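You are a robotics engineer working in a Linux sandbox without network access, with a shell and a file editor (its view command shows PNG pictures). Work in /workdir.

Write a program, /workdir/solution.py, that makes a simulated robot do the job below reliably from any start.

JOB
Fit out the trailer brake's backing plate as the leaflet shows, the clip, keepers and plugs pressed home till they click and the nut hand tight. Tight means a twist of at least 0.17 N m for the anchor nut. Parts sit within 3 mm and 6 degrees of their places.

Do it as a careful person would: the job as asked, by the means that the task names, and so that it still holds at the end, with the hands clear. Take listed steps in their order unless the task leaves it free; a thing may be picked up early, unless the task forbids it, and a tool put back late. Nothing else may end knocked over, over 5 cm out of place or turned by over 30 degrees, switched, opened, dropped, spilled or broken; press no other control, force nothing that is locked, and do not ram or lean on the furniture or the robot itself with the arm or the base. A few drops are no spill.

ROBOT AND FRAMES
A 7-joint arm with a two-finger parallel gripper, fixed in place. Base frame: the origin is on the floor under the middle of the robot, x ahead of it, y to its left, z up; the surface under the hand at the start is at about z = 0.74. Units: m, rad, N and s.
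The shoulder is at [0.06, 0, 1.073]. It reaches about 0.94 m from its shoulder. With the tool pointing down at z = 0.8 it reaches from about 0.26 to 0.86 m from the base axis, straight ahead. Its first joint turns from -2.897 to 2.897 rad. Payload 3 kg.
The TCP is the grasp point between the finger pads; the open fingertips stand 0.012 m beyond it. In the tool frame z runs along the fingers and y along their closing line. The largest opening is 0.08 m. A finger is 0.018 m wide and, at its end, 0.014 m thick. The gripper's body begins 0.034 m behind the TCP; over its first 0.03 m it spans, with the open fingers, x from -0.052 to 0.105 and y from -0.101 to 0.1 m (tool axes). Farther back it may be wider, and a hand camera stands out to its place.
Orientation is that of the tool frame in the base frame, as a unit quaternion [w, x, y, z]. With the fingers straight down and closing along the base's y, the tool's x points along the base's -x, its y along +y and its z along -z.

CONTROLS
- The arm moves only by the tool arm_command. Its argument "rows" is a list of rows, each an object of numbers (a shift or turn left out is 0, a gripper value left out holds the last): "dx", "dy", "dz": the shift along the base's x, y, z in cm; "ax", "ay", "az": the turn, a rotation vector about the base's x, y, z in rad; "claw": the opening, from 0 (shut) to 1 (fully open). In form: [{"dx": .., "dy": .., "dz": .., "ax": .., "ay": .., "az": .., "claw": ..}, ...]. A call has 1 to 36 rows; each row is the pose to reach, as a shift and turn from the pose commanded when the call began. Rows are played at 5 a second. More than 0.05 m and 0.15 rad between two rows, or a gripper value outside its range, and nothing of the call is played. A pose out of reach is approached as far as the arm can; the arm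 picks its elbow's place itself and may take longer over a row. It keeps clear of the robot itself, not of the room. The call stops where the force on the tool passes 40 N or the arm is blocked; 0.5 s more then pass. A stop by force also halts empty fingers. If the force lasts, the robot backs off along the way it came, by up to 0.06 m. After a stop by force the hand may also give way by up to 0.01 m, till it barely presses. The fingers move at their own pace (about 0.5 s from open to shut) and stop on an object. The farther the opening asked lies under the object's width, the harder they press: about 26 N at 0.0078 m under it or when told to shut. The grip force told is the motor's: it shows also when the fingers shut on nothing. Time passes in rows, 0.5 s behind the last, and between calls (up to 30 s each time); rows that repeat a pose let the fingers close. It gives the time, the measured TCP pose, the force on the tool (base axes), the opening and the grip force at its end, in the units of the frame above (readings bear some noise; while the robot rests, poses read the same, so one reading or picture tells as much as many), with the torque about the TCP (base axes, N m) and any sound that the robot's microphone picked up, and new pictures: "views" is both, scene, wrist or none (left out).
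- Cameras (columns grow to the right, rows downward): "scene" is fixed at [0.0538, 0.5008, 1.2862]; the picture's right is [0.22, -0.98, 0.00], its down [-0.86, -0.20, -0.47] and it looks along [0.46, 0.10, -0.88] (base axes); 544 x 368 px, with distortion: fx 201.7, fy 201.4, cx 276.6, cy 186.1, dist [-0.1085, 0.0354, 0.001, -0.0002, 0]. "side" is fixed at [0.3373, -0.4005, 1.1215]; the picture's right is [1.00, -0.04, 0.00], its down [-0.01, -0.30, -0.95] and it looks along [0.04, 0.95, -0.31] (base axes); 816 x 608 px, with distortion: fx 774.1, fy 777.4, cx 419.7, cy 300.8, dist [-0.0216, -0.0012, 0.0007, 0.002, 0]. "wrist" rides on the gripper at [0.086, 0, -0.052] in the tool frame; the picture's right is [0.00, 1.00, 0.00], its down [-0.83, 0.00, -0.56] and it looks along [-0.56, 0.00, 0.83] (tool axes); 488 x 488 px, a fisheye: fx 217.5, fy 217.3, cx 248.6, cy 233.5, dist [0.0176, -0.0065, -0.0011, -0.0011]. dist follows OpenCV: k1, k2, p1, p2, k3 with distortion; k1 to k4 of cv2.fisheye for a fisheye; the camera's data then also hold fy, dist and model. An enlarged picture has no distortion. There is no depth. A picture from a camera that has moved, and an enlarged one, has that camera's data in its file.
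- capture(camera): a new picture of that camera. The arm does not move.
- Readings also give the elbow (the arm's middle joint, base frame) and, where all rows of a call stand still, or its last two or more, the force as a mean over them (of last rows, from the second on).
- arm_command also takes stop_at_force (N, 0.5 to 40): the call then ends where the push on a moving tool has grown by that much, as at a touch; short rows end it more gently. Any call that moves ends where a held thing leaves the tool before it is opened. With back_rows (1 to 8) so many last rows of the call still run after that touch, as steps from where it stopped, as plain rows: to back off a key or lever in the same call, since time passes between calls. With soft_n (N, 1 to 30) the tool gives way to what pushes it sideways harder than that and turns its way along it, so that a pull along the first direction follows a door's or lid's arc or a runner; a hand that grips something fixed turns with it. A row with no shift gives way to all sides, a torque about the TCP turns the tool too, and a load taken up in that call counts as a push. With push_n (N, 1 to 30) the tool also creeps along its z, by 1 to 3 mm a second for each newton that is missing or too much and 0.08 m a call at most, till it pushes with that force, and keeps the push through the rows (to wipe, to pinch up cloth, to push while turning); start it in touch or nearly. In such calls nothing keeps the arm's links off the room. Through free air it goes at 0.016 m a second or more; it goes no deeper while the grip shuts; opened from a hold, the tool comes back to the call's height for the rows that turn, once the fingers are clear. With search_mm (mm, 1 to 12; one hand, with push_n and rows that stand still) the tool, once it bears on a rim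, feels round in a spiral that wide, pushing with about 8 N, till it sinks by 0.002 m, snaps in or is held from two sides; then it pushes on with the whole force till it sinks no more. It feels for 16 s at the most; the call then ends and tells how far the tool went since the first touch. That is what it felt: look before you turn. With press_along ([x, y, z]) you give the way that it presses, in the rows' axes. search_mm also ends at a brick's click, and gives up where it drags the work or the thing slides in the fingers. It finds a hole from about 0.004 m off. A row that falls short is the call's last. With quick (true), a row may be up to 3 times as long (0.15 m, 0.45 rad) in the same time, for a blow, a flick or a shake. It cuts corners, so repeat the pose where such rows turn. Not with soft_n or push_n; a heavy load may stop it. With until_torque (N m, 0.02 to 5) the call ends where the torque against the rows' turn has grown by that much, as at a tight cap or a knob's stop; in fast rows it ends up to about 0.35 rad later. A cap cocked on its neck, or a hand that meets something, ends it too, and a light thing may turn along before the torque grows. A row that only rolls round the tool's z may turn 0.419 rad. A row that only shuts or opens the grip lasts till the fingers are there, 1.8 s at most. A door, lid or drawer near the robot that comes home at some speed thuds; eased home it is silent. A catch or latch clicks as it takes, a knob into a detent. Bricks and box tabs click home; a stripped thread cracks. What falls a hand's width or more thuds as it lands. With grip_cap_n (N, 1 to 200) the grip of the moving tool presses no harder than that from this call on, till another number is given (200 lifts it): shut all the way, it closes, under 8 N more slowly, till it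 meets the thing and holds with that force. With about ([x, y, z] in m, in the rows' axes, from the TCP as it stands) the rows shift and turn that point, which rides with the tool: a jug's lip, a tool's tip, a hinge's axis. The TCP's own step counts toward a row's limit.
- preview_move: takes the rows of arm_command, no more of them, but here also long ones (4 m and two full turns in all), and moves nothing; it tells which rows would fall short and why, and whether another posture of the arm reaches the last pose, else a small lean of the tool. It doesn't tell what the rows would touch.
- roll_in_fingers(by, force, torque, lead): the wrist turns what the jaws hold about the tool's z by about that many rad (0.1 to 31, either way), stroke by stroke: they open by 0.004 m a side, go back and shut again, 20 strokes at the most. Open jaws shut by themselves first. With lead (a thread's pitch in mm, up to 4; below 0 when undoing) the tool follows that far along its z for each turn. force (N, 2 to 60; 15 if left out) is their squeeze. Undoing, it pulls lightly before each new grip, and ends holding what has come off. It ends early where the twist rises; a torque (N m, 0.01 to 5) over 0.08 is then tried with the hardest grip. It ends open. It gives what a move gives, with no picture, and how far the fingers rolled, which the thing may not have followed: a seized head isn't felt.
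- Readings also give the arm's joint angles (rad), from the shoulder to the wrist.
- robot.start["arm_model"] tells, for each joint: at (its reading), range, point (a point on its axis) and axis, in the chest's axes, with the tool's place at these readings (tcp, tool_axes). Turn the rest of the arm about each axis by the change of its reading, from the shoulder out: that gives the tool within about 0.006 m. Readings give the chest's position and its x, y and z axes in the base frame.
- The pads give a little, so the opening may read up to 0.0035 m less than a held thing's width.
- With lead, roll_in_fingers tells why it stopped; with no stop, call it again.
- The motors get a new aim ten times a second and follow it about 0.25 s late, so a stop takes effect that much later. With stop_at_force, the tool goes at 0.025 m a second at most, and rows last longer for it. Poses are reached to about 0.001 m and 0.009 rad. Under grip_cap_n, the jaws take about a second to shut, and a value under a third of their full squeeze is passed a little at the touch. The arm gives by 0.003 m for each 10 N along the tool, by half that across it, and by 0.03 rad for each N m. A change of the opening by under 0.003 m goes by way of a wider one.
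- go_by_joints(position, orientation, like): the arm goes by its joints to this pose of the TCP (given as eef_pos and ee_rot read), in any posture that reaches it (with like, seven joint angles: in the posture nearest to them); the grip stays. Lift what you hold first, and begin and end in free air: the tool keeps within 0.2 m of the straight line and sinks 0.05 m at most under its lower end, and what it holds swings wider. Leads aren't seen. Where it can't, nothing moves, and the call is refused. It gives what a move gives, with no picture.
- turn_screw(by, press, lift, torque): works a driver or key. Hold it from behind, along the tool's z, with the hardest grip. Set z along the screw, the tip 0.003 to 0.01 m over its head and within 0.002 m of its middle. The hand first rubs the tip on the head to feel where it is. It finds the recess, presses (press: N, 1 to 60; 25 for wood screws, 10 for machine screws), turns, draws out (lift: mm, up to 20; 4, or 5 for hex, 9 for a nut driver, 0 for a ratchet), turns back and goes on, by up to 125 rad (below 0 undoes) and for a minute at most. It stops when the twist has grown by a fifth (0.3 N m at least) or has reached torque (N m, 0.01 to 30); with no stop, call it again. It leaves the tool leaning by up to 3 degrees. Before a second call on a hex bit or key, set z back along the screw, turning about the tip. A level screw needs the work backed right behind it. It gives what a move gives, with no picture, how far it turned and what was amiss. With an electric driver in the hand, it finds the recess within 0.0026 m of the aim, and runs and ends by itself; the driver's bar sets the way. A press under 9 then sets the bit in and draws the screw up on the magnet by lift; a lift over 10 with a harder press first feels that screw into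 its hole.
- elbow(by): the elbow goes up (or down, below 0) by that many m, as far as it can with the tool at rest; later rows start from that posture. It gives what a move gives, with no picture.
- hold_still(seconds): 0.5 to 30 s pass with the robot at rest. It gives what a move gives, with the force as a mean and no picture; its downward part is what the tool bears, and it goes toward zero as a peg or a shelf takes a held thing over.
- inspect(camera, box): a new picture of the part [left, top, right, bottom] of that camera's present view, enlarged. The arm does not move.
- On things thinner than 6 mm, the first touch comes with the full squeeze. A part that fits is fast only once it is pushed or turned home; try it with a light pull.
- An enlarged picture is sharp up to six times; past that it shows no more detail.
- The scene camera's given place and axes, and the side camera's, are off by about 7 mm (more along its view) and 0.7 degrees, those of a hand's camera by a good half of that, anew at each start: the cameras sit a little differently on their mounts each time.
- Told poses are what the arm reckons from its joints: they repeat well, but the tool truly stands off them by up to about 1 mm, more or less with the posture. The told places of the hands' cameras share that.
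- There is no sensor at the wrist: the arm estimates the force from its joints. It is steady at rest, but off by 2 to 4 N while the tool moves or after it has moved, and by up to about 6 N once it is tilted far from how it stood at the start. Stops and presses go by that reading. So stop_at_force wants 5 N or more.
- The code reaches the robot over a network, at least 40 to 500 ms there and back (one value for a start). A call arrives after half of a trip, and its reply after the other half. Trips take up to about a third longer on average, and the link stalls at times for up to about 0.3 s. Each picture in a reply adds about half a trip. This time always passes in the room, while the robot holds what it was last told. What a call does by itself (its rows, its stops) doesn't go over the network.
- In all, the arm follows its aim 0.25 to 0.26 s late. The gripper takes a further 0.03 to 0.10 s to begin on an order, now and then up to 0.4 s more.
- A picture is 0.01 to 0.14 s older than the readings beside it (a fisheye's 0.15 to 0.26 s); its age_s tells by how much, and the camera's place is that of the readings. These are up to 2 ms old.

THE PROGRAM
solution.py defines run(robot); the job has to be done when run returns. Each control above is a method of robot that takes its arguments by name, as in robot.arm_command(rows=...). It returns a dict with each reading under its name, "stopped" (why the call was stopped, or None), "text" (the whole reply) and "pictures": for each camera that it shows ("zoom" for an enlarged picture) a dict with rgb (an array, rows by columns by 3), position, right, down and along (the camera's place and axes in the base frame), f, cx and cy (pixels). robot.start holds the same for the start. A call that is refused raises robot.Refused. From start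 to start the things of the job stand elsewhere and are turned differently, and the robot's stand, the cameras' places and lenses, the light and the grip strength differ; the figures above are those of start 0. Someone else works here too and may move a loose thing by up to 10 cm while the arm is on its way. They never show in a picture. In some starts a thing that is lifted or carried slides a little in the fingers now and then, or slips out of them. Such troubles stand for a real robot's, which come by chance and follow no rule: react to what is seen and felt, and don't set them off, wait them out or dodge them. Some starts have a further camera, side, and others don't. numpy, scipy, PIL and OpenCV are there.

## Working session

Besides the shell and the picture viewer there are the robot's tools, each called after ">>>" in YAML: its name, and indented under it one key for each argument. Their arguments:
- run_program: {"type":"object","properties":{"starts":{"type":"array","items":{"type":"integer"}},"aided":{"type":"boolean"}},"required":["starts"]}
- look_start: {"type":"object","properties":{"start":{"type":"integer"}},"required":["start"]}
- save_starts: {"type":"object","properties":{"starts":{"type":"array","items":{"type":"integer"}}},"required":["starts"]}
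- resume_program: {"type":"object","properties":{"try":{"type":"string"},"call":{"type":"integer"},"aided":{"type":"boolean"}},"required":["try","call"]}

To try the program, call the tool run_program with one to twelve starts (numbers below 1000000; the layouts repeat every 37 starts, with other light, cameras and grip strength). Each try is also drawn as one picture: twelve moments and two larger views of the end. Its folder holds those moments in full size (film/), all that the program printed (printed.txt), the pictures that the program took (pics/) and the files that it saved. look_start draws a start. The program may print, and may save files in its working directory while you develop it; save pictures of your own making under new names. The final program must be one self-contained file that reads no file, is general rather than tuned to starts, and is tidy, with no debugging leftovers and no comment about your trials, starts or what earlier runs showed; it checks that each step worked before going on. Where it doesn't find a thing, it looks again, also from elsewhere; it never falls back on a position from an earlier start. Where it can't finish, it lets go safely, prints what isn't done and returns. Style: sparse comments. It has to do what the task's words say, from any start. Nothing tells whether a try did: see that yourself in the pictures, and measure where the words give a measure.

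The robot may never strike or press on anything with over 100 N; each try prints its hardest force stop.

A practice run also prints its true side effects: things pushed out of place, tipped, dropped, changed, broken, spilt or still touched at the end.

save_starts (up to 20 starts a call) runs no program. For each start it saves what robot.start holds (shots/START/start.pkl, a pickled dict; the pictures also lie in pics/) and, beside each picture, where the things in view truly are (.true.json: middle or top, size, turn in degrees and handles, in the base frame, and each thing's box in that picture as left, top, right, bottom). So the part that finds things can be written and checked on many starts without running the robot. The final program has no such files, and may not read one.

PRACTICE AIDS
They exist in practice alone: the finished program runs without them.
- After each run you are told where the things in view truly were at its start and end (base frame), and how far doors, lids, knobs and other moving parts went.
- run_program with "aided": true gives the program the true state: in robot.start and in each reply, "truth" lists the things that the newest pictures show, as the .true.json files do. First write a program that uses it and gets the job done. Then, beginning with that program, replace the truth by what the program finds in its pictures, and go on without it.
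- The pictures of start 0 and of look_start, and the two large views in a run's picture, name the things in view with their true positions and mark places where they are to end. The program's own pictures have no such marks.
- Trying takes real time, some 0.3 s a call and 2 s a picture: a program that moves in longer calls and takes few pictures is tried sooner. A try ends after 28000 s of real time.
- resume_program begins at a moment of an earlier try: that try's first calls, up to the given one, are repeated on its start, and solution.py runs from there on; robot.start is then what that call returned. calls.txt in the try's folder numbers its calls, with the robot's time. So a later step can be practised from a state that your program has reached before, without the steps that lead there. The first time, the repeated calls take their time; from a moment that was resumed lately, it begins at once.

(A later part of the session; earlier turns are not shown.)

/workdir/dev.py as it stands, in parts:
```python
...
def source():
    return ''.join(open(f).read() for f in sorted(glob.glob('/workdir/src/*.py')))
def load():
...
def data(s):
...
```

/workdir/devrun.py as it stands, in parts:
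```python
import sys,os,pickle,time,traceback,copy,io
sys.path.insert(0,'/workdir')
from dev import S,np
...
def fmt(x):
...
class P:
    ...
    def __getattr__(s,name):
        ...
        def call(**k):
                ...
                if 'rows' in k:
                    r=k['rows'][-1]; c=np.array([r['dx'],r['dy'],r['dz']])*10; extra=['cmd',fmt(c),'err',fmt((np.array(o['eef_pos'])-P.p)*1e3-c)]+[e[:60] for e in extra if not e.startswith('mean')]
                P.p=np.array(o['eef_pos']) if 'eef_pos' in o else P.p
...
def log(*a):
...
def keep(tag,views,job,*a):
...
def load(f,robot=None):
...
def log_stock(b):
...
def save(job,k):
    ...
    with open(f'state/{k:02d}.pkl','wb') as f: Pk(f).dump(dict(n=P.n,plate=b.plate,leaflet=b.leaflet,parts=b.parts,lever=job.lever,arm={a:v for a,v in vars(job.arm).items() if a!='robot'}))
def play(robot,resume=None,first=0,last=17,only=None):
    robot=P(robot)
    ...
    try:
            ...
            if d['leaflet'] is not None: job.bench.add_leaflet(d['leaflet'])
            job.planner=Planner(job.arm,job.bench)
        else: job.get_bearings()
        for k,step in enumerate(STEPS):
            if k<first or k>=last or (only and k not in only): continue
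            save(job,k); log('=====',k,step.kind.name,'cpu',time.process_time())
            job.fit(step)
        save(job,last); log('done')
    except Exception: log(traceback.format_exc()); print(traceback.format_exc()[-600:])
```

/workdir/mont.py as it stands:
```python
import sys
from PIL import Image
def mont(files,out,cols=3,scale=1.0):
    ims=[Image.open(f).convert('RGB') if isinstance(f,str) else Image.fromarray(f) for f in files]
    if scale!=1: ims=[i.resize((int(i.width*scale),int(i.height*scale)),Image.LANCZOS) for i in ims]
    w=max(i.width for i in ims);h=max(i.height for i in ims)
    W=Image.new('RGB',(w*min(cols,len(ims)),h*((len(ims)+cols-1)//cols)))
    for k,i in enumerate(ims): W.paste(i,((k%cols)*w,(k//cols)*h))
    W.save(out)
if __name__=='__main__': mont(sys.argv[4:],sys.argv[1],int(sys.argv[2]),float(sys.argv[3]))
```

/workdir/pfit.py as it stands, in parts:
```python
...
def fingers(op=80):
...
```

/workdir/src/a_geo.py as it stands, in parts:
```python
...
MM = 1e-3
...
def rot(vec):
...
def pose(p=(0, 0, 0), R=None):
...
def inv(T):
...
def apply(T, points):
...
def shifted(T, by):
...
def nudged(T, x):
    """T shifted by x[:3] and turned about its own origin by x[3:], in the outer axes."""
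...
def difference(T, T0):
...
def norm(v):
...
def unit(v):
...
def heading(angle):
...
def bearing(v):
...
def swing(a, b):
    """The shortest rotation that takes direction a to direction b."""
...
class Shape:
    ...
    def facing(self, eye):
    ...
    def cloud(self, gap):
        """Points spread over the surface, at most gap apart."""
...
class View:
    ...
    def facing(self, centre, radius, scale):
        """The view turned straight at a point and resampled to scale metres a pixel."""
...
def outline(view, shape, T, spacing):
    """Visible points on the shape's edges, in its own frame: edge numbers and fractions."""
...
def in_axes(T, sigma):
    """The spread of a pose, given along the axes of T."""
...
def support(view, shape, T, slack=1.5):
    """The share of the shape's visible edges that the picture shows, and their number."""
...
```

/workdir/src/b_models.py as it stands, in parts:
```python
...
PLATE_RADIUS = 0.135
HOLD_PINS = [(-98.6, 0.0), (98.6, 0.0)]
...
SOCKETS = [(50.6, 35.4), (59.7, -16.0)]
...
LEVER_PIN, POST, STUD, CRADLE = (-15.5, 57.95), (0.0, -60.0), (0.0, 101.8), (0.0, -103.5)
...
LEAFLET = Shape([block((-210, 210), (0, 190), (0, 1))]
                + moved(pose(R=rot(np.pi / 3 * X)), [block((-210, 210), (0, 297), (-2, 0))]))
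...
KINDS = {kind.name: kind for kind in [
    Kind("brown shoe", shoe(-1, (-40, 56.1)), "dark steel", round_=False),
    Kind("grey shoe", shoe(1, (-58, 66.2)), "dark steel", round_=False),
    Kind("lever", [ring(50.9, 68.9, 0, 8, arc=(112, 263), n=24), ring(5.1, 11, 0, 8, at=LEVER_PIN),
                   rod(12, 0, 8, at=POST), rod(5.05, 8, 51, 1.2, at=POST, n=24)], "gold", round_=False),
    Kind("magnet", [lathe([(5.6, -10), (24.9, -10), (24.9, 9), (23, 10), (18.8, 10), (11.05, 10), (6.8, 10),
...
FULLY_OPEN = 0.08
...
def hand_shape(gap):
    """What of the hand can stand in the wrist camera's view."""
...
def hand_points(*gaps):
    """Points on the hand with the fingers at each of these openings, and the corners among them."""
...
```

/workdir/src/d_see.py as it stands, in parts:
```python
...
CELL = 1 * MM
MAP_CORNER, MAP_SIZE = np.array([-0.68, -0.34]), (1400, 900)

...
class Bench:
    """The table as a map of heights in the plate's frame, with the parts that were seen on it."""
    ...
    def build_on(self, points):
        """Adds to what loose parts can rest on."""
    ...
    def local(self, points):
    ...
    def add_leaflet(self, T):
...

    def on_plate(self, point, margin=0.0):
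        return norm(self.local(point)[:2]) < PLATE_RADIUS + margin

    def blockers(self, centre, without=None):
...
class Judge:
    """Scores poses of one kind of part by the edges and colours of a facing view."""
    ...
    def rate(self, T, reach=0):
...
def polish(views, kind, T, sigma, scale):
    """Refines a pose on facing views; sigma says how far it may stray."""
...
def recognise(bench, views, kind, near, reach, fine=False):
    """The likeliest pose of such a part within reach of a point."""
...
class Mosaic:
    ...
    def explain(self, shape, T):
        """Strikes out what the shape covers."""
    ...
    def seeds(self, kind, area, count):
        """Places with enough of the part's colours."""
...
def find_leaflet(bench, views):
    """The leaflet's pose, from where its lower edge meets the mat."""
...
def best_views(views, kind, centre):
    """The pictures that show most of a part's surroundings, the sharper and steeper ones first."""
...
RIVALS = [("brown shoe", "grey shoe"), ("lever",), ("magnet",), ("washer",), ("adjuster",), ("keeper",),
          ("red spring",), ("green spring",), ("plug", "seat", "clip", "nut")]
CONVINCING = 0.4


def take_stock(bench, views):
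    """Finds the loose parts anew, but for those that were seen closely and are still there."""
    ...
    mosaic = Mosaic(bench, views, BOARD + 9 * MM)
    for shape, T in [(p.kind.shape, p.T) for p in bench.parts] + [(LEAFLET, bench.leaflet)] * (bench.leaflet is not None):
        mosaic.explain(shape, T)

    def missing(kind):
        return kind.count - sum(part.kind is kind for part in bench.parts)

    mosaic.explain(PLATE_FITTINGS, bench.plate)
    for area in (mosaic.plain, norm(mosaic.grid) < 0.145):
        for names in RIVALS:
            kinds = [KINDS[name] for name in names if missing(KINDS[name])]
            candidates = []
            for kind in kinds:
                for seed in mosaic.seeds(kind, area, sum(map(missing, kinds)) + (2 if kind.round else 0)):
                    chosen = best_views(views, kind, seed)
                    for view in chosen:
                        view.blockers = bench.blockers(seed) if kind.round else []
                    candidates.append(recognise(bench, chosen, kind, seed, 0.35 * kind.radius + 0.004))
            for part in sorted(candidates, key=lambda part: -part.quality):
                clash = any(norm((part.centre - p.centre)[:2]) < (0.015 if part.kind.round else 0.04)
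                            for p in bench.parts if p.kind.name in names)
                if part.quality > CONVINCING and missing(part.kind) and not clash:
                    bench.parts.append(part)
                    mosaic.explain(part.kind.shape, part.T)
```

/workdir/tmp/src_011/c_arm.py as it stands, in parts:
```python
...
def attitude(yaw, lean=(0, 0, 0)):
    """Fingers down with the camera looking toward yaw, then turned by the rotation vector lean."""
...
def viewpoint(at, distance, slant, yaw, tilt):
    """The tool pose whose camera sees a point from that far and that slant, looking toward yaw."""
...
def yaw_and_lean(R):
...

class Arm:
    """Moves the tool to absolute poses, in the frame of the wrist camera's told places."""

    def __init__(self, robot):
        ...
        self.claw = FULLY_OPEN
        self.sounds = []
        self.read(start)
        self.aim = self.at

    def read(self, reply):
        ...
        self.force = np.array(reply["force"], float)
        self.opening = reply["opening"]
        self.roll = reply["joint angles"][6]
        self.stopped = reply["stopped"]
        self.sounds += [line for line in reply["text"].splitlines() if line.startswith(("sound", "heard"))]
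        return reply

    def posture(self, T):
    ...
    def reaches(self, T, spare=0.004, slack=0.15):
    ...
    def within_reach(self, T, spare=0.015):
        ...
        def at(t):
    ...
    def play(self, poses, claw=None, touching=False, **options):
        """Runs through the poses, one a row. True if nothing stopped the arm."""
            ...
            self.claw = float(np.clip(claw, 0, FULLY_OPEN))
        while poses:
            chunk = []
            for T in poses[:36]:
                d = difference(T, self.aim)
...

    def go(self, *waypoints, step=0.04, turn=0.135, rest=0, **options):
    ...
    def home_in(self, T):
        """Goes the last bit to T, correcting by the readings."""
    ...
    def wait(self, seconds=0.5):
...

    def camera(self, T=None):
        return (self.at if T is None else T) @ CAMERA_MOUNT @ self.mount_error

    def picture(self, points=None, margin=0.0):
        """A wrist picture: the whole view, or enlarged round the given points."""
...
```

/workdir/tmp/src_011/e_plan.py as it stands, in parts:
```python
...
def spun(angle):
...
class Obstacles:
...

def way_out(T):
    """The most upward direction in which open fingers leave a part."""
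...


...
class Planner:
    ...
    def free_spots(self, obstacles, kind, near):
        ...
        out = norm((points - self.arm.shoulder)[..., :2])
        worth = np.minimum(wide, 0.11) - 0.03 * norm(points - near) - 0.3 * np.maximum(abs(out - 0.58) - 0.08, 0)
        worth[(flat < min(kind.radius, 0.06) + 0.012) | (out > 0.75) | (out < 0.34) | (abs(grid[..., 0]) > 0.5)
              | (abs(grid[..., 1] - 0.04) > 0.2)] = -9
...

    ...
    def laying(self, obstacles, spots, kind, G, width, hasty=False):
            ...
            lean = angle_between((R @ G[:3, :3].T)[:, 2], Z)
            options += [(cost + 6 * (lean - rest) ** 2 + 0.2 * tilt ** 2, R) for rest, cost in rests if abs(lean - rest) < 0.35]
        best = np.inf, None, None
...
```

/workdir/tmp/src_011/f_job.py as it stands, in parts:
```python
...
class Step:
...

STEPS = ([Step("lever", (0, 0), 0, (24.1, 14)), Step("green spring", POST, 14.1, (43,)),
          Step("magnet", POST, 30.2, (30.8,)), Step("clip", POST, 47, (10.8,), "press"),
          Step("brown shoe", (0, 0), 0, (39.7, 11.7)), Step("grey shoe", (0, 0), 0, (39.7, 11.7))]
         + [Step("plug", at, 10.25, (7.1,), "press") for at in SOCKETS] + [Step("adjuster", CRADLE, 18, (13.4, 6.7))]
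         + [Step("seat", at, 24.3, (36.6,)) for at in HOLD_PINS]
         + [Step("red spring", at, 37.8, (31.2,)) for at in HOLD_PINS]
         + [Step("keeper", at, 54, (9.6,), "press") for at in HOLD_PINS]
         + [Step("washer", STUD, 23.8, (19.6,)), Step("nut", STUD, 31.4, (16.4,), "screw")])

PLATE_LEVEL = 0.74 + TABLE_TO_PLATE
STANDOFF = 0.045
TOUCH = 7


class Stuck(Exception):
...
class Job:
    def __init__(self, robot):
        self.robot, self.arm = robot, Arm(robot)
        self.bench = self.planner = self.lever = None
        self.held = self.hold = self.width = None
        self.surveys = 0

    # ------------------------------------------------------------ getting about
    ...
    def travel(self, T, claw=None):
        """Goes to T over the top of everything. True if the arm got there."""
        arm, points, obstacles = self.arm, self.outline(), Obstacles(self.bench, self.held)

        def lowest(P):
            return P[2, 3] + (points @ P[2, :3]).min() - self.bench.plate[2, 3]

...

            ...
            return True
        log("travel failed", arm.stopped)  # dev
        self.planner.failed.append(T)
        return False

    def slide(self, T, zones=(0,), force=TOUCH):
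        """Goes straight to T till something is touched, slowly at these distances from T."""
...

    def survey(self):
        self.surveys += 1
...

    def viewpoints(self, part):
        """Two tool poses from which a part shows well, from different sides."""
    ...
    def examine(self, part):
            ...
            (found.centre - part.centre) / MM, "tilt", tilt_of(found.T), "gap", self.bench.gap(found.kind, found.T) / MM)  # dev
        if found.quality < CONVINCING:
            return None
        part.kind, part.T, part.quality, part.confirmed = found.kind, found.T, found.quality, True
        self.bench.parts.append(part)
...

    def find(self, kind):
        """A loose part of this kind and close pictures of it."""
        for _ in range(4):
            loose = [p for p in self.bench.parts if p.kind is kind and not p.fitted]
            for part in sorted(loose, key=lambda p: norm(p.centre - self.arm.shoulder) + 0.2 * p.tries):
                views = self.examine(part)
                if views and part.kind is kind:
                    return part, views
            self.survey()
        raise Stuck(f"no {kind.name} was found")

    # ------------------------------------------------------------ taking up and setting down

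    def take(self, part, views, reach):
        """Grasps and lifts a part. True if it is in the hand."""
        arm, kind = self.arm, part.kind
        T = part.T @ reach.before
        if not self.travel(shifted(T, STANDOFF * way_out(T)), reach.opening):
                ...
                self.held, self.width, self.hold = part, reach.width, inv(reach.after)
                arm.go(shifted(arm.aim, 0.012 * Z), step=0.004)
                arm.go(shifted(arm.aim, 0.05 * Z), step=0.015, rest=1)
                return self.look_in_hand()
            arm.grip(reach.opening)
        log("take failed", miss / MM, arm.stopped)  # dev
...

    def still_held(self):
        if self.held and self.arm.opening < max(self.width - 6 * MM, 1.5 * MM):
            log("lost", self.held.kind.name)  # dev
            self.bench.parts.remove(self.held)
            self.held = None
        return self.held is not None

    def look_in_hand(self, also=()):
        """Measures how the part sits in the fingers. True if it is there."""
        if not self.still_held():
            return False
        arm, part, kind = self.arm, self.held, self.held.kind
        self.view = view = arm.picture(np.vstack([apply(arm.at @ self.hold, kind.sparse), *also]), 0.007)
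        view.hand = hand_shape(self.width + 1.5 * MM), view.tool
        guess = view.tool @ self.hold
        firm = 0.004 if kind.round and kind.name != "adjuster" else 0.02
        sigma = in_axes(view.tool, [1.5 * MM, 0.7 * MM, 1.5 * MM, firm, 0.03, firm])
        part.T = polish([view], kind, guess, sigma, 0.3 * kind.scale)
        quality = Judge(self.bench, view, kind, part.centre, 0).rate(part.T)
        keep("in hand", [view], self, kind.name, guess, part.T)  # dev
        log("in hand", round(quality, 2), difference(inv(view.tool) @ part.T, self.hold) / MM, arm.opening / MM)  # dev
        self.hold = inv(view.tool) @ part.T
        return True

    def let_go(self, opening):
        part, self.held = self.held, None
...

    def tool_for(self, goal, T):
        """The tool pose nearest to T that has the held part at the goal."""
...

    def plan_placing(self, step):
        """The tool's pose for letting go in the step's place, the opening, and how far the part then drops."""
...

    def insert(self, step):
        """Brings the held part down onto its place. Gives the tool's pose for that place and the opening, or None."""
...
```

```bash
cd /workdir && cat > ed.py <<'E'
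A,B,C,D,E,F=['/workdir/src/'+x for x in ('a_geo.py','b_models.py','c_arm.py','d_see.py','e_plan.py','f_job.py')]
def sub(f,a,b,n=1):
    s=open(f).read(); assert s.count(a)>=1,(f,a); assert n==0 or s.count(a)==n,(f,a,s.count(a)); open(f,'w').write(s.replace(a,b))
def between(f,a,b,new):
    """replace from the start of a up to (not including) b; b=None: to the end"""
    s=open(f).read(); assert s.count(a)==1,(f,a,s.count(a)); i=s.index(a); j=len(s) if b is None else s.index(b,i+1)
    open(f,'w').write(s[:i]+new+s[j:])
E
python3 - <<'E'
from ed import *
sub(C,'''        self.opening = reply["opening"]
        self.roll = reply["joint angles"][6]
        self.stopped = reply["stopped"]
        self.sounds += [line for line in reply["text"].splitlines() if line.startswith(("sound", "heard"))]
        return reply
''','''        self.opening, self.squeeze = reply["opening"], reply["grip_force"]
        self.twist, self.roll = reply["joint angles"][2], reply["joint angles"][6]
        self.stopped = reply["stopped"]
        self.clicked |= any(line.startswith("heard") and ("snap" in line or "click" in line)
                            for line in reply["text"].splitlines())
''')
sub(C,'        self.sounds = []\n','        self.clicked = False\n')
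sub(C,'''        while poses:
            chunk = []
''','''        poses = [T for A, B in zip([self.aim] + poses, poses) for T in short_steps(A, B)]
        while poses:
            chunk = []
''')
sub(C,'''class Arm:
''','''def short_steps(A, B):
    """Poses that lead from A to B within the limits of a row."""
    d = difference(B, A)
    n = int(max(norm(d[:3]) / 0.048, norm(d[3:]) / 0.147)) + 1
    return [nudged(A, d * k / n) for k in range(1, n)] + [B]


class Arm:
''')
sub(C,'''    def camera(self, T=None):''','''    def raise_elbow(self):
        if abs(self.twist) > 0.55:
            self.read(self.robot.elbow(by=0.25))

    def camera(self, T=None):''')
sub(E,'cost + 6 * (lean - rest) ** 2','cost + 16 * (lean - rest) ** 2')
sub(E,'''        worth = np.minimum(wide, 0.11) - 0.03 * norm(points - near) - 0.3 * np.maximum(abs(out - 0.58) - 0.08, 0)
''','''        worth = np.minimum(wide, 0.11) - 0.06 * norm(points - near) - 0.3 * np.maximum(abs(out - 0.58) - 0.08, 0)
''')
sub(E,'''def way_out(T):''','''def matched(kind, goal, T):
    """Of the poses that are as good as the goal for a round part, the one nearest to T."""
    if not kind.round:
        return goal
    axis = goal[:3, 2] * (np.sign(goal[:3, 2] @ T[:3, 2]) if kind.reversible else 1)
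    return pose(goal[:3, 3], swing(T[:3, 2], axis) @ T[:3, :3])


def sits_at(kind, goal, T):
    miss = difference(T @ pose(kind.middle), matched(kind, goal, T) @ pose(kind.middle))
    return norm(miss[:3]) < 2.5 * MM and norm(miss[3:]) < np.radians(5)


def way_out(T):''')
between(F,'STEPS = (','PLATE_LEVEL','''STEPS = ([Step("lever", (0, 0), 0, (24.1, 14)), Step("green spring", POST, 14.1, (43,)),
          Step("magnet", POST, 30.2, (30.8,)), Step("clip", POST, 47.8, (10,), "press"),
          Step("brown shoe", (0, 0), 0, (39.7, 11.7)), Step("grey shoe", (0, 0), 0, (39.7, 11.7))]
         + [Step("plug", at, 10.25, (7.1,), "press") for at in SOCKETS] + [Step("adjuster", CRADLE, 18, (13.4, 6.7))]
         + [Step("seat", at, 24.6, (36.3,)) for at in HOLD_PINS]
         + [Step("red spring", at, 38.8, (30.2,)) for at in HOLD_PINS]
         + [Step("keeper", at, 55.6, (8,), "press") for at in HOLD_PINS]
         + [Step("washer", STUD, 23.8, (19.6,)), Step("nut", STUD, 31.2, (16.6,), "screw")])

''')
sub(F,'''TOUCH = 7
''','''TOUCH = 7
NUT_LEAD, NUT_TORQUE = 1.4, 0.32
''')
sub(F,'''        self.bench = self.planner = self.lever = None
        self.held = self.hold = self.width = None
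        self.surveys = 0
''','''        self.bench = self.planner = None
        self.held = self.hold = self.width = None
        self.lever = np.eye(4)
        self.surveys, self.mislaid = 0, False
''')
sub(F,'''        arm, points, obstacles = self.arm, self.outline(), Obstacles(self.bench, self.held)
''','''        arm, points, obstacles = self.arm, self.outline(), Obstacles(self.bench, self.held)
        if self.held is None:
            arm.raise_elbow()
''')
sub(F,'''        log("travel failed", arm.stopped)  # dev
        self.planner.failed.append(T)
        return False
''','''        log("travel failed", arm.stopped)  # dev
        if "left the tool" not in str(arm.stopped):
            self.planner.failed.append(T)
        return False
''')
between(F,'    def survey(self):','    def viewpoints','''    def search_plate(self, kind):
        """Looks for a part that has fallen among the fitted ones."""
        arm, bench, views = self.arm, self.bench, []
        rim = apply(bench.plate, [PLATE_RADIUS * heading(a) + 0.02 * Z for a in np.arange(8) * np.pi / 4])
        for turn in (-2.1, 0, 2.1):
            over = apply(bench.plate, 0.045 * heading(turn + self.surveys))
            options = [viewpoint(over, 0.27, 0, bearing(over - arm.shoulder) + yaw, tilt)
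                       for tilt in (0.3, 0.2, 0.45) for yaw in (0, 3.1, 1.5, -1.5)]
            if self.travel(next((T for T in options if arm.reaches(T, 0.01)), arm.within_reach(options[0])), FULLY_OPEN):
                views.append(arm.picture(rim))
        keep("plate", views, self, kind.name)  # dev
        part = find_on_plate(bench, views, kind)
        if part:
            bench.parts.append(part)

    def survey(self, kind):
        """Takes stock anew, and searches the plate as well if a part of this kind is missing."""
        self.surveys, self.mislaid = self.surveys + 1, False
        along, across = ((0.07, 0.04), (0, 0), (-0.07, -0.08))[self.surveys % 3]
        views = self.sweep(self.bench.plate, along, across)
        keep("survey", views, self)  # dev
        take_stock(self.bench, views)
        if self.bench.missing(kind):
            self.search_plate(kind)
        log_stock(self.bench)  # dev

''')
between(F,'    def find(self, kind):','    # ------------------------------------------------------------ taking up','''    def find(self, kind):
        """A loose part of this kind and close pictures of it."""
        bench = self.bench
        for look in range(4):
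            if look or self.mislaid:
                self.survey(kind)
            loose = [p for p in bench.parts if p.kind is kind and not p.fitted]
            loose.sort(key=lambda p: norm(p.centre - self.arm.shoulder) + 0.2 * p.tries - 0.5 * bench.on_plate(p.centre))
            for part in loose:
                views = self.examine(part)
                if not views:
                    break
                if part.kind is kind:
                    return part, views
        raise Stuck(f"no {kind.name} was found")

''')
sub(F,'''        if found.quality < CONVINCING:
            return None
''','''        if found.quality < self.bench.convincing(found):
            return None
''')
sub(F,'''                arm.go(shifted(arm.aim, 0.012 * Z), step=0.004)
                arm.go(shifted(arm.aim, 0.05 * Z), step=0.015, rest=1)
''','''                arm.play([shifted(arm.aim, up * MM * Z) for up in (2, 6, 11, 18, 28, 40, 52, 60, 62, 62)])
''')
between(F,'    def still_held(self):','    def let_go','''    def still_held(self):
        arm = self.arm
        if self.held and (arm.squeeze < 5 or "left the tool" in str(arm.stopped)):
            arm.wait(1.0)
        if self.held and arm.opening < max(self.width - 12 * MM, 1.5 * MM):
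            log("lost", self.held.kind.name, self.bench.local(arm.at[:3, 3]) / MM)  # dev
            self.bench.parts.remove(self.held)
            self.held, self.mislaid = None, True
        return self.held is not None

    def look_in_hand(self, also=()):
        """Measures how the part sits in the fingers. Gives the picture, or None if the part is gone."""
        if not self.still_held():
            return None
        arm, part, kind = self.arm, self.held, self.held.kind
        view = arm.picture(np.vstack([apply(arm.at @ self.hold, kind.sparse), *also]), 0.009)
        view.hand = hand_shape(self.width + 1.5 * MM), view.tool
        part.T, quality = find_in_hand(self.bench, view, kind, self.hold)
        keep("in hand", [view], self, kind.name, view.tool @ self.hold, part.T)  # dev
        log("in hand", round(quality, 2), difference(inv(view.tool) @ part.T, self.hold) / MM, arm.opening / MM)  # dev
        self.hold = inv(view.tool) @ part.T
        return view

''')
sub(F,'return self.look_in_hand()\n','return self.look_in_hand() is not None\n')
between(F,'    def tool_for(self, goal, T):','    def plan_placing','')
between(F,'    def insert(self, step):',None,'''    def lower(self, step, T, early):
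        """Slides the held part down over its pins. True if it got far enough for what follows."""
        arm, entry = self.arm, step.entries[0]
        enough = {"press": entry - 1.5 * MM, "screw": entry - 2.5 * MM, None: early + 2.5 * MM}[step.fastening]
        before = np.inf
        for force in (TOUCH, 11, 11, 11):
            arm.aim = arm.at
            self.slide(shifted(T, (early or -1 * MM) * Z), np.r_[step.entries + 1 * MM - early, 1 * MM], force)
            short = arm.at[2, 3] - T[2, 3]
            log("inserted", difference(arm.at, T) / MM, arm.stopped, arm.force)  # dev
            if short < enough or short > before - 1.5 * MM or not self.still_held():
                break
            before = short
        return short < enough

    def feel_for_hole(self, T):
        """Rubs the held part round on its pin till it sinks. Gives T, shifted to where it did."""
        arm = self.arm
        arm.play([arm.aim] * 2, touching=True, push_n=8, search_mm=4, press_along=[0, 0, -1])
        arm.aim = arm.at
        log("felt", difference(arm.at, T) / MM, arm.stopped, arm.force)  # dev
        return shifted(T, (arm.at[:3, 3] - T[:3, 3]) * [1, 1, 0])

    def press_home(self, T):
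        """Pushes the held part down till it clicks."""
        arm = self.arm
        for depth, force in ((6 * MM, 24), (10 * MM, 34)):
            if not arm.clicked:
                self.slide(shifted(T, -depth * Z), np.arange(4) * 0.005, force)
                log("pressed", force, difference(arm.at, T) / MM, arm.stopped, arm.force, arm.clicked)  # dev
                arm.go(arm.at)
        return arm.clicked

    def insert(self, step):
        """Brings the held part into its place. Gives the tool's pose for that place and the opening, or None."""
        arm, entry = self.arm, step.entries[0]
        for attempt in range(4):
            plan = self.plan_placing(step)
            if plan is None:
                return None
            T, opening, early = plan
            hover = shifted(T, (entry + 7 * MM) * Z)
            if attempt and norm(difference(hover, arm.aim)) < 0.1:
                arrived = arm.go(hover, step=0.01, rest=1)
            else:
                arrived = self.travel(hover)
            before = self.hold
            close = self.look_in_hand([self.goal(step)[:3, 3] + entry * Z] * step.kind.round)
            if close is None:
                return None
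            if not arrived:
                self.planner.failed.append(T)
            if not arrived or norm(difference(self.hold, before) * [1, 1, 1, 0.03, 0.03, 0.03]) > 3 * MM:
                continue
            wide = arm.picture()
            wide.hand = close.hand
            T = matched(step.kind, self.sight_goal(step, [wide, close]), T @ self.hold) @ inv(self.hold)
            arm.home_in(shifted(T, (entry + 3 * MM) * Z))
            log("aligned", difference(arm.at, shifted(T, (entry + 3 * MM) * Z)) / MM, "early", early)  # dev
            if not self.still_held():
                return None
            arm.clicked = False
            down = self.lower(step, T, early)
            if not down and attempt and self.still_held():
                T = self.feel_for_hole(T)
                down = self.lower(step, T, early)
            if down and (step.fastening != "press" or self.press_home(T)):
                return (T, opening) if self.still_held() else None
            if not self.still_held():
                return None
            self.slide(shifted(arm.at, (T[2, 3] + entry + 7 * MM - arm.at[2, 3]) * Z), (), 14)
            if down and arm.stopped and arm.at[2, 3] < T[2, 3] + 1.5 * MM:
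                return T, opening
        return None

    def screw_down(self, T):
        """Turns the nut down till it is tight."""
        arm = self.arm
        for _ in range(3):
            arm.read(self.robot.roll_in_fingers(by=25, lead=NUT_LEAD, torque=NUT_TORQUE))
            arm.aim = arm.at
            log("rolled", difference(arm.at, T) / MM, arm.stopped)  # dev
            if "torque asked" in str(arm.stopped):
                return True
            if arm.at[2, 3] < T[2, 3] - 3 * MM:
                break
        return False

    def seen_in_place(self, part, step):
        """Whether a picture shows the part that was let go in its place."""
        kind, goal = part.kind, self.goal(step)
        part.T = matched(kind, goal, part.T)
        view = self.picture_of(part, 0.012)
        judge, sharp = Judge(self.bench, view, kind, part.centre, 0), 0.4 * kind.scale
        fits = [polish([view], kind, part.T @ spun(spin), [1 * MM] * 3 + [0.01, 0.01, 0.01 + 0.1 * kind.round], sharp)
                for spin in ((0, 0.26, 0.52, 0.78) if kind.name == "nut" else (0,))]
        fit = max(fits, key=judge.rate)
        edges = support(view.facing(part.centre, 1.3 * kind.radius, sharp), kind.shape, fit)[0]
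        keep("check", [view], self, kind.name, part.T, fit)  # dev
        log("check", round(judge.rate(fit), 2), round(edges, 2), difference(fit, part.T) / MM)  # dev
        return judge.rate(fit) + edges > 0.68 and sits_at(kind, goal, fit)

    def attempt(self, step, part, views):
        """Takes a part, and fits it or sets it down more handily. True once it is fitted."""
        if step.fastening is None and sits_at(step.kind, self.goal(step), part.T):
            return True
        reach = self.planner.direct(part, self.goal(step))
        direct = reach is not None
        reach = reach or self.planner.indirect(part)
        if reach is None or not self.take(part, views, reach):
            log("no take", reach is not None)  # dev
            part.tries += 1
            return False
        seated = self.insert(step) if direct else None
        if seated is None:
            if self.still_held():
                self.set_down()
            return False
        T, opening = seated
        tight = step.fastening != "screw" or self.screw_down(T)
        self.let_go(max(opening, self.arm.opening))
        if not tight:
            raise Stuck("the nut did not come tight")
        in_place = step.fastening == "press" or self.seen_in_place(part, step)
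        if step.fastening == "screw" and not in_place:
            if not any(self.travel(view, FULLY_OPEN) and self.seen_in_place(part, step) for view in self.viewpoints(part)):
                raise Stuck("the nut is tight, but was not seen on its seat")
            return True
        return in_place

    def fit(self, step):
        for _ in range(14):
            part, views = self.find(step.kind)
            if self.attempt(step, part, views):
                part.T, part.fitted = matched(step.kind, self.goal(step), part.T), True
                self.bench.build_on(self.bench.local(apply(part.T, step.kind.cloud)))
                return
        raise Stuck(f"the {step.kind.name} could not be fitted")

    def withdraw(self):
        """Sets down what is held and takes the hand clear."""
        arm = self.arm
        if self.still_held():
            self.set_down()
        if self.bench:
            over = apply(self.bench.plate, [0, -0.16, 0.26])
            self.travel(pose(over, attitude(yaw_and_lean(arm.aim[:3, :3])[0])), FULLY_OPEN)


def run(robot):
    job, left = Job(robot), list(STEPS)
    try:
        job.get_bearings()
        while left:
            job.fit(left[0])
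            left.pop(0)
    except (Stuck, robot.Refused) as trouble:
        print(f"Stopped: {trouble}. Not done: {', '.join(step.kind.name for step in left)}.")
    try:
        job.withdraw()
    except (Stuck, robot.Refused) as trouble:
        print(f"The hand is not clear: {trouble}.")
''')
sub(D,'''    def on_plate(self''','''    def missing(self, kind):
        return kind.count - sum(part.kind is kind for part in self.parts)

    def convincing(self, part):
        """The score from which a sighting counts; the plate is a poorer background than the table."""
        return 0.3 if self.on_plate(part.centre, 0.01) else CONVINCING

    def on_plate(self''')
sub(D,'CONVINCING = 0.4\n\n\n','\n\n')
sub(D,'MAP_CORNER, MAP_SIZE = np','CONVINCING = 0.4\nMAP_CORNER, MAP_SIZE = np')
between(D,'''    for shape, T in [(p.kind.shape, p.T) for p in bench.parts] + [(LEAFLET''',None,'''    for shape, T in [(p.kind.shape, p.T) for p in bench.parts] + [(LEAFLET, bench.leaflet)] * (bench.leaflet is not None):
        mosaic.explain(shape, T)
    for names in RIVALS:
        kinds = [KINDS[name] for name in names if bench.missing(KINDS[name])]
        candidates = []
        for kind in kinds:
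            for seed in mosaic.seeds(kind, mosaic.plain, sum(map(bench.missing, kinds)) + (2 if kind.round else 0)):
                chosen = best_views(views, kind, seed)
                for view in chosen:
                    view.blockers = bench.blockers(seed) if kind.round else []
                candidates.append(recognise(bench, chosen, kind, seed, 0.35 * kind.radius + 0.004))
        for part in sorted(candidates, key=lambda part: -part.quality):
            clash = any(norm((part.centre - p.centre)[:2]) < (0.015 if part.kind.round else 0.04)
                        for p in bench.parts if p.kind.name in names)
            if part.quality > CONVINCING and bench.missing(part.kind) and not clash:
                bench.parts.append(part)
                mosaic.explain(part.kind.shape, part.T)


def find_on_plate(bench, views, kind):
    """The likeliest loose part of this kind on the plate or against it, or None."""
    reach = 0.018 if kind.round else 0.03
    marks = np.arange(-8, 9) * 1.8 * reach
    candidates = []
    for seed in (apply(bench.plate, [u, v, 0.012]) for u in marks for v in marks):
        if views and bench.on_plate(seed, 0.012):
            chosen = best_views(views, kind, seed)
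            for view in chosen:
                view.blockers = bench.blockers(seed)
            candidates.append(recognise(bench, chosen, kind, seed, reach))
    candidates = [part for part in candidates if part.quality > bench.convincing(part) and not any(
        p.kind is kind and norm(p.centre - part.centre) < kind.radius for p in bench.parts)]
    return max(candidates, key=lambda part: part.quality, default=None)


def find_in_hand(bench, view, kind, hold):
    """The pose of a part that was last seen in the fingers at hold, and its score."""
    firm = 0.004 if kind.round and kind.name != "adjuster" else 0.02
    sigma = in_axes(view.tool, [1.5 * MM, 0.7 * MM, 1.5 * MM, firm, 0.03, firm])
    judge = Judge(bench, view, kind, apply(view.tool @ hold, kind.middle), 0.008)
    T = polish([view], kind, view.tool @ hold, sigma, 0.3 * kind.scale)
    quality = judge.rate(T)
    turn = min(0.2, 0.004 / kind.radius)
    slides = [view.tool @ pose([x * MM, 0, z * MM], rot(a * turn * Y)) @ hold for x in np.arange(-8, 9, 2)
              for z in np.arange(-4, 9, 2) for a in (-2, -1, 0, 1, 2)] if quality < 0.42 else []
    best = quality + 0.06, T
    for guess in sorted(slides, key=lambda guess: -judge.rate(guess, 1))[:4]:
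        fit = polish([view], kind, guess, sigma, 0.3 * kind.scale)
        best = max(best, (judge.rate(fit), fit), key=lambda found: found[0])
    return best[1], judge.rate(best[1])
''')
E
python3 - <<'E'
import sys; sys.path.insert(0,'/workdir')
from ed import *
f='/workdir/devrun.py'
sub(f,'''            job.planner=Planner(job.arm,job.bench)
''','''            job.planner=Planner(job.arm,job.bench)
            if job.lever is None: job.lever=np.eye(4)
            for p in d['parts']:
                if p.fitted: job.bench.build_on(job.bench.local(apply(p.T,p.kind.cloud)))
''')
sub(f,"""        save(job,last); log('done')
""","""        save(job,last); log('done'); job.withdraw()
""")
sub(f,"def play(robot,resume=None,first=0,last=17,only=None):","def play(robot,resume=None,first=0,last=17,only=None,then=None):")
sub(f,"        save(job,last); log('done')","        if then: then(job)\n        save(job,last); log('done')")
sub(f,"extra=['cmd',fmt(c),'err',fmt((np.array(o['eef_pos'])-P.p)*1e3-c)]+[e[:60] for e in extra if not e.startswith('mean')]","extra=['cmd',fmt(c),'err',fmt((np.array(o['eef_pos'])-P.p)*1e3-c)]+[e[:200] for e in extra if not e.startswith(('mean','hardest','stops so'))]")
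E
cd /workdir; cat > t14.py <<'E'
from devrun import *
import glob
# in-hand regression and nut sweep clearance
for f in sorted(glob.glob('runs/011_start[01]/keep/*_inhand.pkl'))[::3]:
    d=load(f); b=Bench(d['plate']) if 'b' not in dir() or not np.allclose(b.plate,d['plate']) else b
    v=d['views'][0]; kind=KINDS[d['a'][0]]; hold=inv(v.tool)@d['a'][1]; t=time.time()
    T,q=find_in_hand(b,v,kind,hold); t1=time.time()-t
    T2,q2=find_in_hand(b,v,kind,pose([0.005,0,-0.004],rot(min(0.3,0.006/kind.radius)*Y))@hold)
    c=lambda T:T@pose(kind.middle)
    print(f[-30:-11],kind.name,'%.2f'%q,fmt(difference(c(T),c(d['a'][2]))*1e3),'%.1f'%t1,'| %.2f'%q2,fmt(difference(c(T2),c(d['a'][2]))*1e3),'%.1f'%(time.time()-t-t1))
E
OMP_NUM_THREADS=1 python3 t14.py
```

```text
11_start0/keep/0046 lever 0.50 [0.0 -0.0 -0.0 0.0 -0.0 -0.0] 0.0 | 0.50 [-0.0 0.0 0.1 0.3 -2.7 0.3] 0.7
11_start0/keep/0070 green spring 0.54 [-0.0 0.0 0.0 -0.0 0.0 0.0] 0.0 | 0.46 [7.9 0.5 5.0 1.1 -290.7 -0.0] 0.0
11_start0/keep/0113 clip 0.55 [-0.0 -0.0 0.0 0.0 0.0 -0.0] 0.0 | 0.58 [0.6 -0.0 -0.2 -0.0 -96.5 0.0] 0.4
11_start0/keep/0147 clip 0.31 [-0.0 -0.0 0.0 0.0 0.0 0.0] 0.4 | 0.31 [1.1 -0.6 4.3 -293.0 -429.1 -1.0] 0.4
11_start0/keep/0187 grey shoe 0.51 [0.0 0.0 0.0 0.0 0.0 0.0] 0.1 | 0.50 [-1.5 -1.7 0.5 4.0 0.0 -31.4] 0.1
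11_start0/keep/0230 plug 0.42 [-0.0 -0.0 -0.0 0.0 -0.0 0.0] 0.0 | 0.42 [-0.0 0.6 0.5 -79.0 0.9 -0.1] 0.4
11_start0/keep/0275 plug 0.60 [0.0 0.0 -0.0 0.0 0.0 0.0] 0.0 | 0.59 [0.0 -0.0 -0.0 0.3 -17.8 -0.0] 0.4
11_start0/keep/0293 plug 0.59 [-0.0 -0.0 -0.0 -0.0 -0.0 0.0] 0.0 | 0.60 [-0.2 0.1 -0.1 4.5 9.8 0.0] 0.4
11_start0/keep/0324 plug 0.61 [0.0 0.0 -0.0 0.0 0.0 -0.0] 0.0 | 0.59 [-0.4 0.2 -0.5 -5.9 -12.4 0.0] 0.4
11_start0/keep/0344 plug 0.60 [0.0 -0.0 -0.0 -0.0 -0.0 -0.0] 0.0 | 0.61 [-0.7 0.3 -0.4 8.0 17.1 0.1] 0.4
11_start0/keep/0374 plug 0.61 [-0.0 0.0 -0.0 -0.0 -0.0 -0.0] 0.0 | 0.63 [-0.7 0.3 -0.4 7.6 16.2 0.1] 0.4
11_start0/keep/0443 plug 0.64 [0.0 0.0 -0.0 -0.0 -0.0 -0.0] 0.0 | 0.66 [-0.0 -0.0 -0.1 -3.0 -10.5 -0.0] 0.4
11_start0/keep/0461 plug 0.59 [-0.0 -0.0 -0.0 -0.0 -0.0 -0.0] 0.0 | 0.60 [-0.4 0.1 -0.4 -5.0 -13.3 0.0] 0.4
11_start0/keep/0492 plug 0.61 [-0.0 0.0 -0.0 0.0 0.0 0.0] 0.0 | 0.62 [-0.3 0.2 -0.2 7.7 16.7 0.0] 0.4
11_start0/keep/0515 plug 0.59 [0.0 -0.0 0.0 0.0 0.0 -0.0] 0.0 | 0.62 [-1.0 0.5 -0.6 12.7 28.2 -0.2] 0.4
11_start0/keep/0547 plug 0.59 [0.0 -0.0 -0.0 -0.0 -0.0 0.0] 0.0 | 0.61 [-0.2 0.1 -0.1 6.6 13.9 -0.0] 0.4
11_start1/keep/0047 lever 0.53 [-0.0 -0.0 -0.0 0.0 0.0 0.0] 0.0 | 0.53 [0.0 0.2 -0.5 2.6 -6.6 9.2] 0.8
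11_start1/keep/0071 green spring 0.58 [-0.0 -0.0 -0.0 -0.0 0.0 0.0] 0.0 | 0.46 [7.0 1.2 4.7 63.2 -294.9 -2.1] 0.0
11_start1/keep/0113 clip 0.34 [0.0 -0.0 0.0 -0.0 -0.0 -0.0] 0.4 | 0.33 [-0.5 -4.4 3.2 -121.0 0.1 -0.6] 0.4
11_start1/keep/0137 brown shoe 0.48 [-0.0 -0.0 -0.0 0.0 0.0 0.0] 0.1 | 0.48 [-0.0 -0.1 -0.3 -0.1 1.7 0.6] 1.1
11_start1/keep/0179 plug 0.56 [0.0 0.0 0.0 -0.0 0.0 0.0] 0.0 | 0.56 [0.3 0.5 -0.5 -31.2 18.2 -0.0] 0.4
11_start1/keep/0197 plug 0.57 [0.0 0.0 -0.0 -0.0 -0.0 0.0] 0.0 | 0.59 [-0.0 -0.0 -0.1 -7.9 -17.3 0.0] 0.4
11_start1/keep/0229 plug 0.57 [0.0 -0.0 0.0 -0.0 -0.0 0.0] 0.0 | 0.54 [0.3 -0.6 0.4 -48.0 -27.7 0.5] 0.4
11_start1/keep/0273 seat 0.67 [0.0 -0.0 -0.0 0.0 0.0 -0.0] 0.0 | 0.67 [1.1 -1.1 -1.0 -24.5 -24.9 0.1] 0.4
11_start1/keep/0311 seat 0.41 [-0.0 0.0 0.0 -0.0 0.0 0.0] 0.4 | 0.38 [1.7 2.1 -0.6 69.0 -69.9 -0.3] 0.3
11_start1/keep/0337 seat 0.51 [-0.0 -0.0 0.0 0.0 0.0 -0.0] 0.0 | 0.51 [2.3 -2.8 3.1 -56.4 -55.5 0.0] 0.4
11_start1/keep/0379 red spring 0.57 [0.0 -0.0 -0.0 -0.0 -0.0 -0.0] 0.0 | 0.57 [-2.4 0.8 -2.3 -25.0 -91.8 -0.3] 0.5
11_start1/keep/0397 red spring 0.62 [-0.0 0.0 -0.0 -0.0 -0.0 -0.0] 0.0 | 0.42 [4.1 -6.1 5.2 -228.1 -191.2 -1.2] 0.0
11_start1/keep/0429 red spring 0.55 [-0.0 0.0 -0.0 -0.0 -0.0 0.0] 0.0 | 0.48 [3.5 -3.9 4.7 -210.4 -208.9 1.4] 0.0
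11_start1/keep/0452 red spring 0.57 [0.0 -0.0 0.0 0.0 0.0 0.0] 0.0 | 0.45 [3.5 -4.0 4.9 -207.4 -209.5 -0.4] 0.0
11_start1/keep/0495 keeper 0.56 [0.0 0.0 0.0 -0.0 -0.0 -0.0] 0.0 | 0.45 [7.2 0.5 4.5 1.9 -289.5 -1.7] 0.0
11_start1/keep/0560 keeper 0.74 [-0.0 0.0 -0.0 0.0 0.0 0.0] 0.0 | 0.59 [1.0 -2.1 8.5 -270.3 -157.2 0.1] 0.0
11_start1/keep/0594 keeper 0.59 [-0.0 -0.0 -0.0 -0.0 0.0 -0.0] 0.0 | 0.45 [7.5 0.8 4.3 25.9 -299.0 0.5] 0.0
11_start1/keep/0636 nut 0.57 [-0.0 0.0 -0.0 -0.0 0.0 -0.0] 0.0 | 0.42 [-3.5 -5.7 5.2 -259.1 154.8 -0.3] 0.0
```

```bash
cd /workdir && python3 - <<'E'
from ed import *
between(D,'''    quality = judge.rate(T)
    turn = min''',None,'''    best = judge.rate(T) + 0.04, T
    down = unit(-view.tool[2, :3] * [1, 0, 1])
    turn = min(0.15, 0.003 / kind.radius)
    slides = [view.tool @ pose((sunk * down + aside * np.cross(Y, down)) * MM, rot(turns * turn * Y)) @ hold
              for sunk in np.arange(-3, 11, 1.5) for aside in (-2, 0, 2) for turns in (-2, -1, 0, 1, 2)]
    for fit in sorted(slides, key=lambda guess: -judge.rate(guess))[:3]:
        for _ in range(2):
            fit = polish([view], kind, fit, sigma, 0.3 * kind.scale)
        best = max(best, (judge.rate(fit), fit), key=lambda found: found[0])
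    return best[1], judge.rate(best[1])
''')
sub('/workdir/t14.py',"pose([0.005,0,-0.004],rot(min(0.3,0.006/kind.radius)*Y))@hold","pose([0.001,0,-0.005],rot(min(0.2,0.004/kind.radius)*Y))@hold")
sub('/workdir/t14.py',"[::3]","[::2]")
sub('/workdir/t14.py',"    v=d['views'][0];","    if 'start0' in f and f[-15:-11]>'0300': continue\n    v=d['views'][0];")
E
OMP_NUM_THREADS=1 python3 t14.py; cat > t15.py <<'E'
from devrun import *
import dev
for s in dev.STARTS:
    d=dev.data(s); b=Bench(d['P']); L=find_leaflet(b,d['survey']); b.add_leaflet(L)
    leaf=b.local(apply(L,LEAFLET.cloud(0.003)))
    pts=hand_points(0.035)[0]; out=[]
    from scipy.spatial import cKDTree
    tr=cKDTree(leaf)
    for a in np.arange(0,6.3,0.1):
        out.append(tr.query(apply(pose(np.r_[STUD,36]*MM,attitude(a)),pts))[0].min())
    print(s,fmt(b.local(L[:3,3])*1e3),'clear',round(min(out)*1e3,1))
E
OMP_NUM_THREADS=1 python3 t15.py
```

```text
11_start0/keep/0046 lever 0.50 [0.0 -0.0 -0.0 0.0 -0.0 -0.0] 0.5 | 0.48 [-0.1 0.1 0.0 -0.4 -1.7 2.9] 0.5
11_start0/keep/0068 green spring 0.54 [0.0 -0.0 0.0 -0.0 -0.0 0.0] 0.3 | 0.57 [1.0 0.1 0.7 14.2 -52.9 0.2] 0.3
11_start0/keep/0090 magnet 0.67 [0.0 0.0 0.0 0.0 -0.0 -0.0] 0.5 | 0.69 [0.0 -0.1 0.1 -1.1 -0.6 0.0] 0.5
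11_start0/keep/0113 clip 0.55 [-0.0 -0.0 0.0 0.0 0.0 -0.0] 0.3 | 0.47 [-0.1 0.1 6.5 0.0 -187.7 0.0] 0.3
11_start0/keep/0145 clip 0.32 [-0.0 -0.0 -0.0 0.0 0.0 -0.0] 0.3 | 0.30 [0.1 0.1 0.1 0.5 83.7 -0.2] 0.3
11_start0/keep/0165 brown shoe 0.57 [-0.0 0.0 0.0 -0.0 -0.0 -0.0] 0.9 | 0.58 [-0.0 0.0 -0.0 -0.5 -0.3 -0.0] 0.8
11_start0/keep/0187 grey shoe 0.51 [0.0 0.0 0.0 0.0 0.0 0.0] 0.9 | 0.52 [-0.1 -0.1 -0.0 0.2 -0.4 -2.5] 0.9
11_start0/keep/0214 plug 0.56 [0.0 0.0 -0.0 -0.0 0.0 -0.0] 0.3 | 0.56 [0.0 -0.0 0.0 -4.5 4.8 -0.0] 0.3
11_start0/keep/0246 plug 0.54 [0.0 0.0 0.0 -0.0 0.0 0.0] 0.3 | 0.55 [0.0 0.1 0.0 2.3 -2.1 0.0] 0.3
11_start0/keep/0275 plug 0.60 [0.0 0.0 -0.0 0.0 0.0 0.0] 0.3 | 0.61 [0.2 0.0 0.1 -0.0 -3.7 -0.0] 0.3
11_start0/keep/0285 plug 0.59 [0.0 -0.0 -0.0 -0.0 -0.0 -0.0] 0.3 | 0.60 [-0.0 0.0 -0.0 0.6 1.4 0.0] 0.3
11_start0/keep/0300 plug 0.59 [-0.0 0.0 -0.0 0.0 0.0 -0.0] 0.3 | 0.61 [-0.1 0.0 -0.1 1.3 2.7 0.0] 0.3
11_start1/keep/0047 lever 0.53 [-0.0 -0.0 -0.0 0.0 0.0 0.0] 0.5 | 0.52 [-0.1 0.3 -0.5 1.2 -6.4 9.3] 0.5
11_start1/keep/0069 green spring 0.67 [-0.0 -0.0 -0.0 -0.0 -0.0 -0.0] 0.3 | 0.71 [-0.7 -0.6 -0.7 -28.6 31.4 -0.1] 0.3
11_start1/keep/0091 magnet 0.70 [-0.0 0.0 -0.0 -0.0 -0.0 0.0] 0.5 | 0.70 [0.0 -0.0 0.0 0.4 -1.3 0.0] 0.5
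11_start1/keep/0113 clip 0.34 [0.0 -0.0 0.0 -0.0 -0.0 -0.0] 0.3 | 0.35 [-0.0 0.3 -0.2 78.1 -0.0 0.4] 0.3
11_start1/keep/0135 brown shoe 0.60 [0.0 0.0 -0.0 -0.0 0.0 -0.0] 0.8 | 0.59 [0.0 -0.0 -0.2 1.3 2.1 0.2] 0.9
11_start1/keep/0157 grey shoe 0.58 [0.0 0.0 0.0 0.0 -0.0 0.0] 0.9 | 0.57 [-0.6 0.1 1.8 -1.5 5.0 11.5] 0.9
11_start1/keep/0179 plug 0.56 [0.0 0.0 0.0 -0.0 0.0 0.0] 0.3 | 0.56 [0.1 0.1 -0.1 -2.5 1.3 0.0] 0.3
11_start1/keep/0189 plug 0.59 [0.0 -0.0 0.0 -0.0 -0.0 -0.0] 0.3 | 0.59 [0.1 -0.1 0.1 -1.0 -1.6 -0.0] 0.3
11_start1/keep/0219 plug 0.59 [0.0 0.0 -0.0 0.0 0.0 0.0] 0.3 | 0.60 [-0.1 -0.1 0.1 -2.9 3.0 0.0] 0.3
11_start1/keep/0229 plug 0.57 [0.0 -0.0 0.0 -0.0 -0.0 0.0] 0.3 | 0.56 [0.1 -0.3 0.2 -4.3 -2.5 0.0] 0.3
11_start1/keep/0253 adjuster 0.60 [-0.0 -0.0 -0.0 -0.0 -0.0 -0.0] 0.3 | 0.61 [-0.1 -0.0 -0.1 -34.3 35.9 1.2] 0.3
11_start1/keep/0289 seat 0.61 [-0.0 -0.0 -0.0 -0.0 0.0 -0.0] 0.2 | 0.61 [0.5 1.5 -1.1 17.7 -4.7 0.0] 0.2
11_start1/keep/0311 seat 0.41 [-0.0 0.0 0.0 -0.0 0.0 0.0] 0.2 | 0.44 [-2.3 -2.6 0.9 -7.3 7.2 0.0] 0.2
11_start1/keep/0329 seat 0.49 [0.0 0.0 0.0 0.0 0.0 -0.0] 0.2 | 0.51 [1.4 -2.0 2.2 -42.0 -42.4 0.0] 0.2
11_start1/keep/0357 red spring 0.50 [-0.0 -0.0 -0.0 -0.0 -0.0 0.0] 0.3 | 0.50 [-0.3 -0.0 -0.0 -0.2 -51.0 0.1] 0.3
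11_start1/keep/0379 red spring 0.57 [0.0 -0.0 -0.0 -0.0 -0.0 -0.0] 0.3 | 0.58 [-0.7 0.2 -0.6 -7.4 -28.2 -0.1] 0.3
11_start1/keep/0389 red spring 0.64 [0.0 -0.0 0.0 0.0 0.0 -0.0] 0.3 | 0.64 [0.2 -0.4 0.2 67.6 56.8 -0.4] 0.3
11_start1/keep/0405 red spring 0.64 [-0.0 0.0 -0.0 -0.0 -0.0 -0.0] 0.3 | 0.63 [0.3 -0.6 0.6 -40.5 -33.7 -0.2] 0.3
11_start1/keep/0429 red spring 0.55 [-0.0 0.0 -0.0 -0.0 -0.0 0.0] 0.3 | 0.55 [2.5 -2.8 2.8 69.4 68.9 -0.4] 0.3
11_start1/keep/0445 red spring 0.57 [-0.0 0.0 -0.0 -0.0 -0.0 0.0] 0.3 | 0.52 [0.4 -0.5 0.3 64.8 64.0 0.0] 0.3
11_start1/keep/0473 red spring 0.56 [-0.0 -0.0 -0.0 0.0 -0.0 -0.0] 0.3 | 0.58 [-0.7 -0.4 -0.6 13.9 -23.8 -0.0] 0.3
11_start1/keep/0495 keeper 0.56 [0.0 0.0 0.0 -0.0 -0.0 -0.0] 0.3 | 0.56 [0.9 0.0 0.7 0.2 -34.8 -0.2] 0.3
11_start1/keep/0519 keeper 0.70 [-0.0 0.0 -0.0 0.0 0.0 -0.0] 0.3 | 0.69 [-0.1 0.1 0.1 -2.3 -2.4 0.0] 0.3
11_start1/keep/0576 keeper 0.59 [-0.0 0.0 0.0 0.0 0.0 0.0] 0.3 | 0.59 [0.0 0.0 0.3 -0.0 -8.9 0.1] 0.3
11_start1/keep/0594 keeper 0.59 [-0.0 -0.0 -0.0 -0.0 0.0 -0.0] 0.3 | 0.58 [1.1 0.1 0.8 3.3 -39.1 0.1] 0.3
11_start1/keep/0616 washer 0.53 [0.0 -0.0 0.0 0.0 0.0 0.0] 0.3 | 0.52 [-0.3 0.3 0.3 2.0 3.5 0.1] 0.3
11_start1/keep/0638 nut 0.47 [0.0 -0.0 0.0 0.0 0.0 -0.0] 0.3 | 0.45 [0.4 -0.1 0.3 -0.5 -3.9 0.0] 0.3
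0 [-64.0 253.0 -20.7] clear 65.6
1 [94.0 215.0 -20.7] clear 50.5
3 [34.0 241.0 -20.7] clear 74.5
4 [80.0 231.0 -20.7] clear 68.5
7 [-76.0 181.0 -20.7] clear 24.5
8 [-76.0 243.0 -20.7] clear 81.6
10 [-40.0 235.0 -20.7] clear 61.2
13 [-58.0 235.0 -20.7] clear 74.2
18 [30.0 225.0 -20.7] clear 63.1
23 [-60.0 219.0 -20.7] clear 56.8
24 [-56.0 213.0 -20.7] clear 45.5
```

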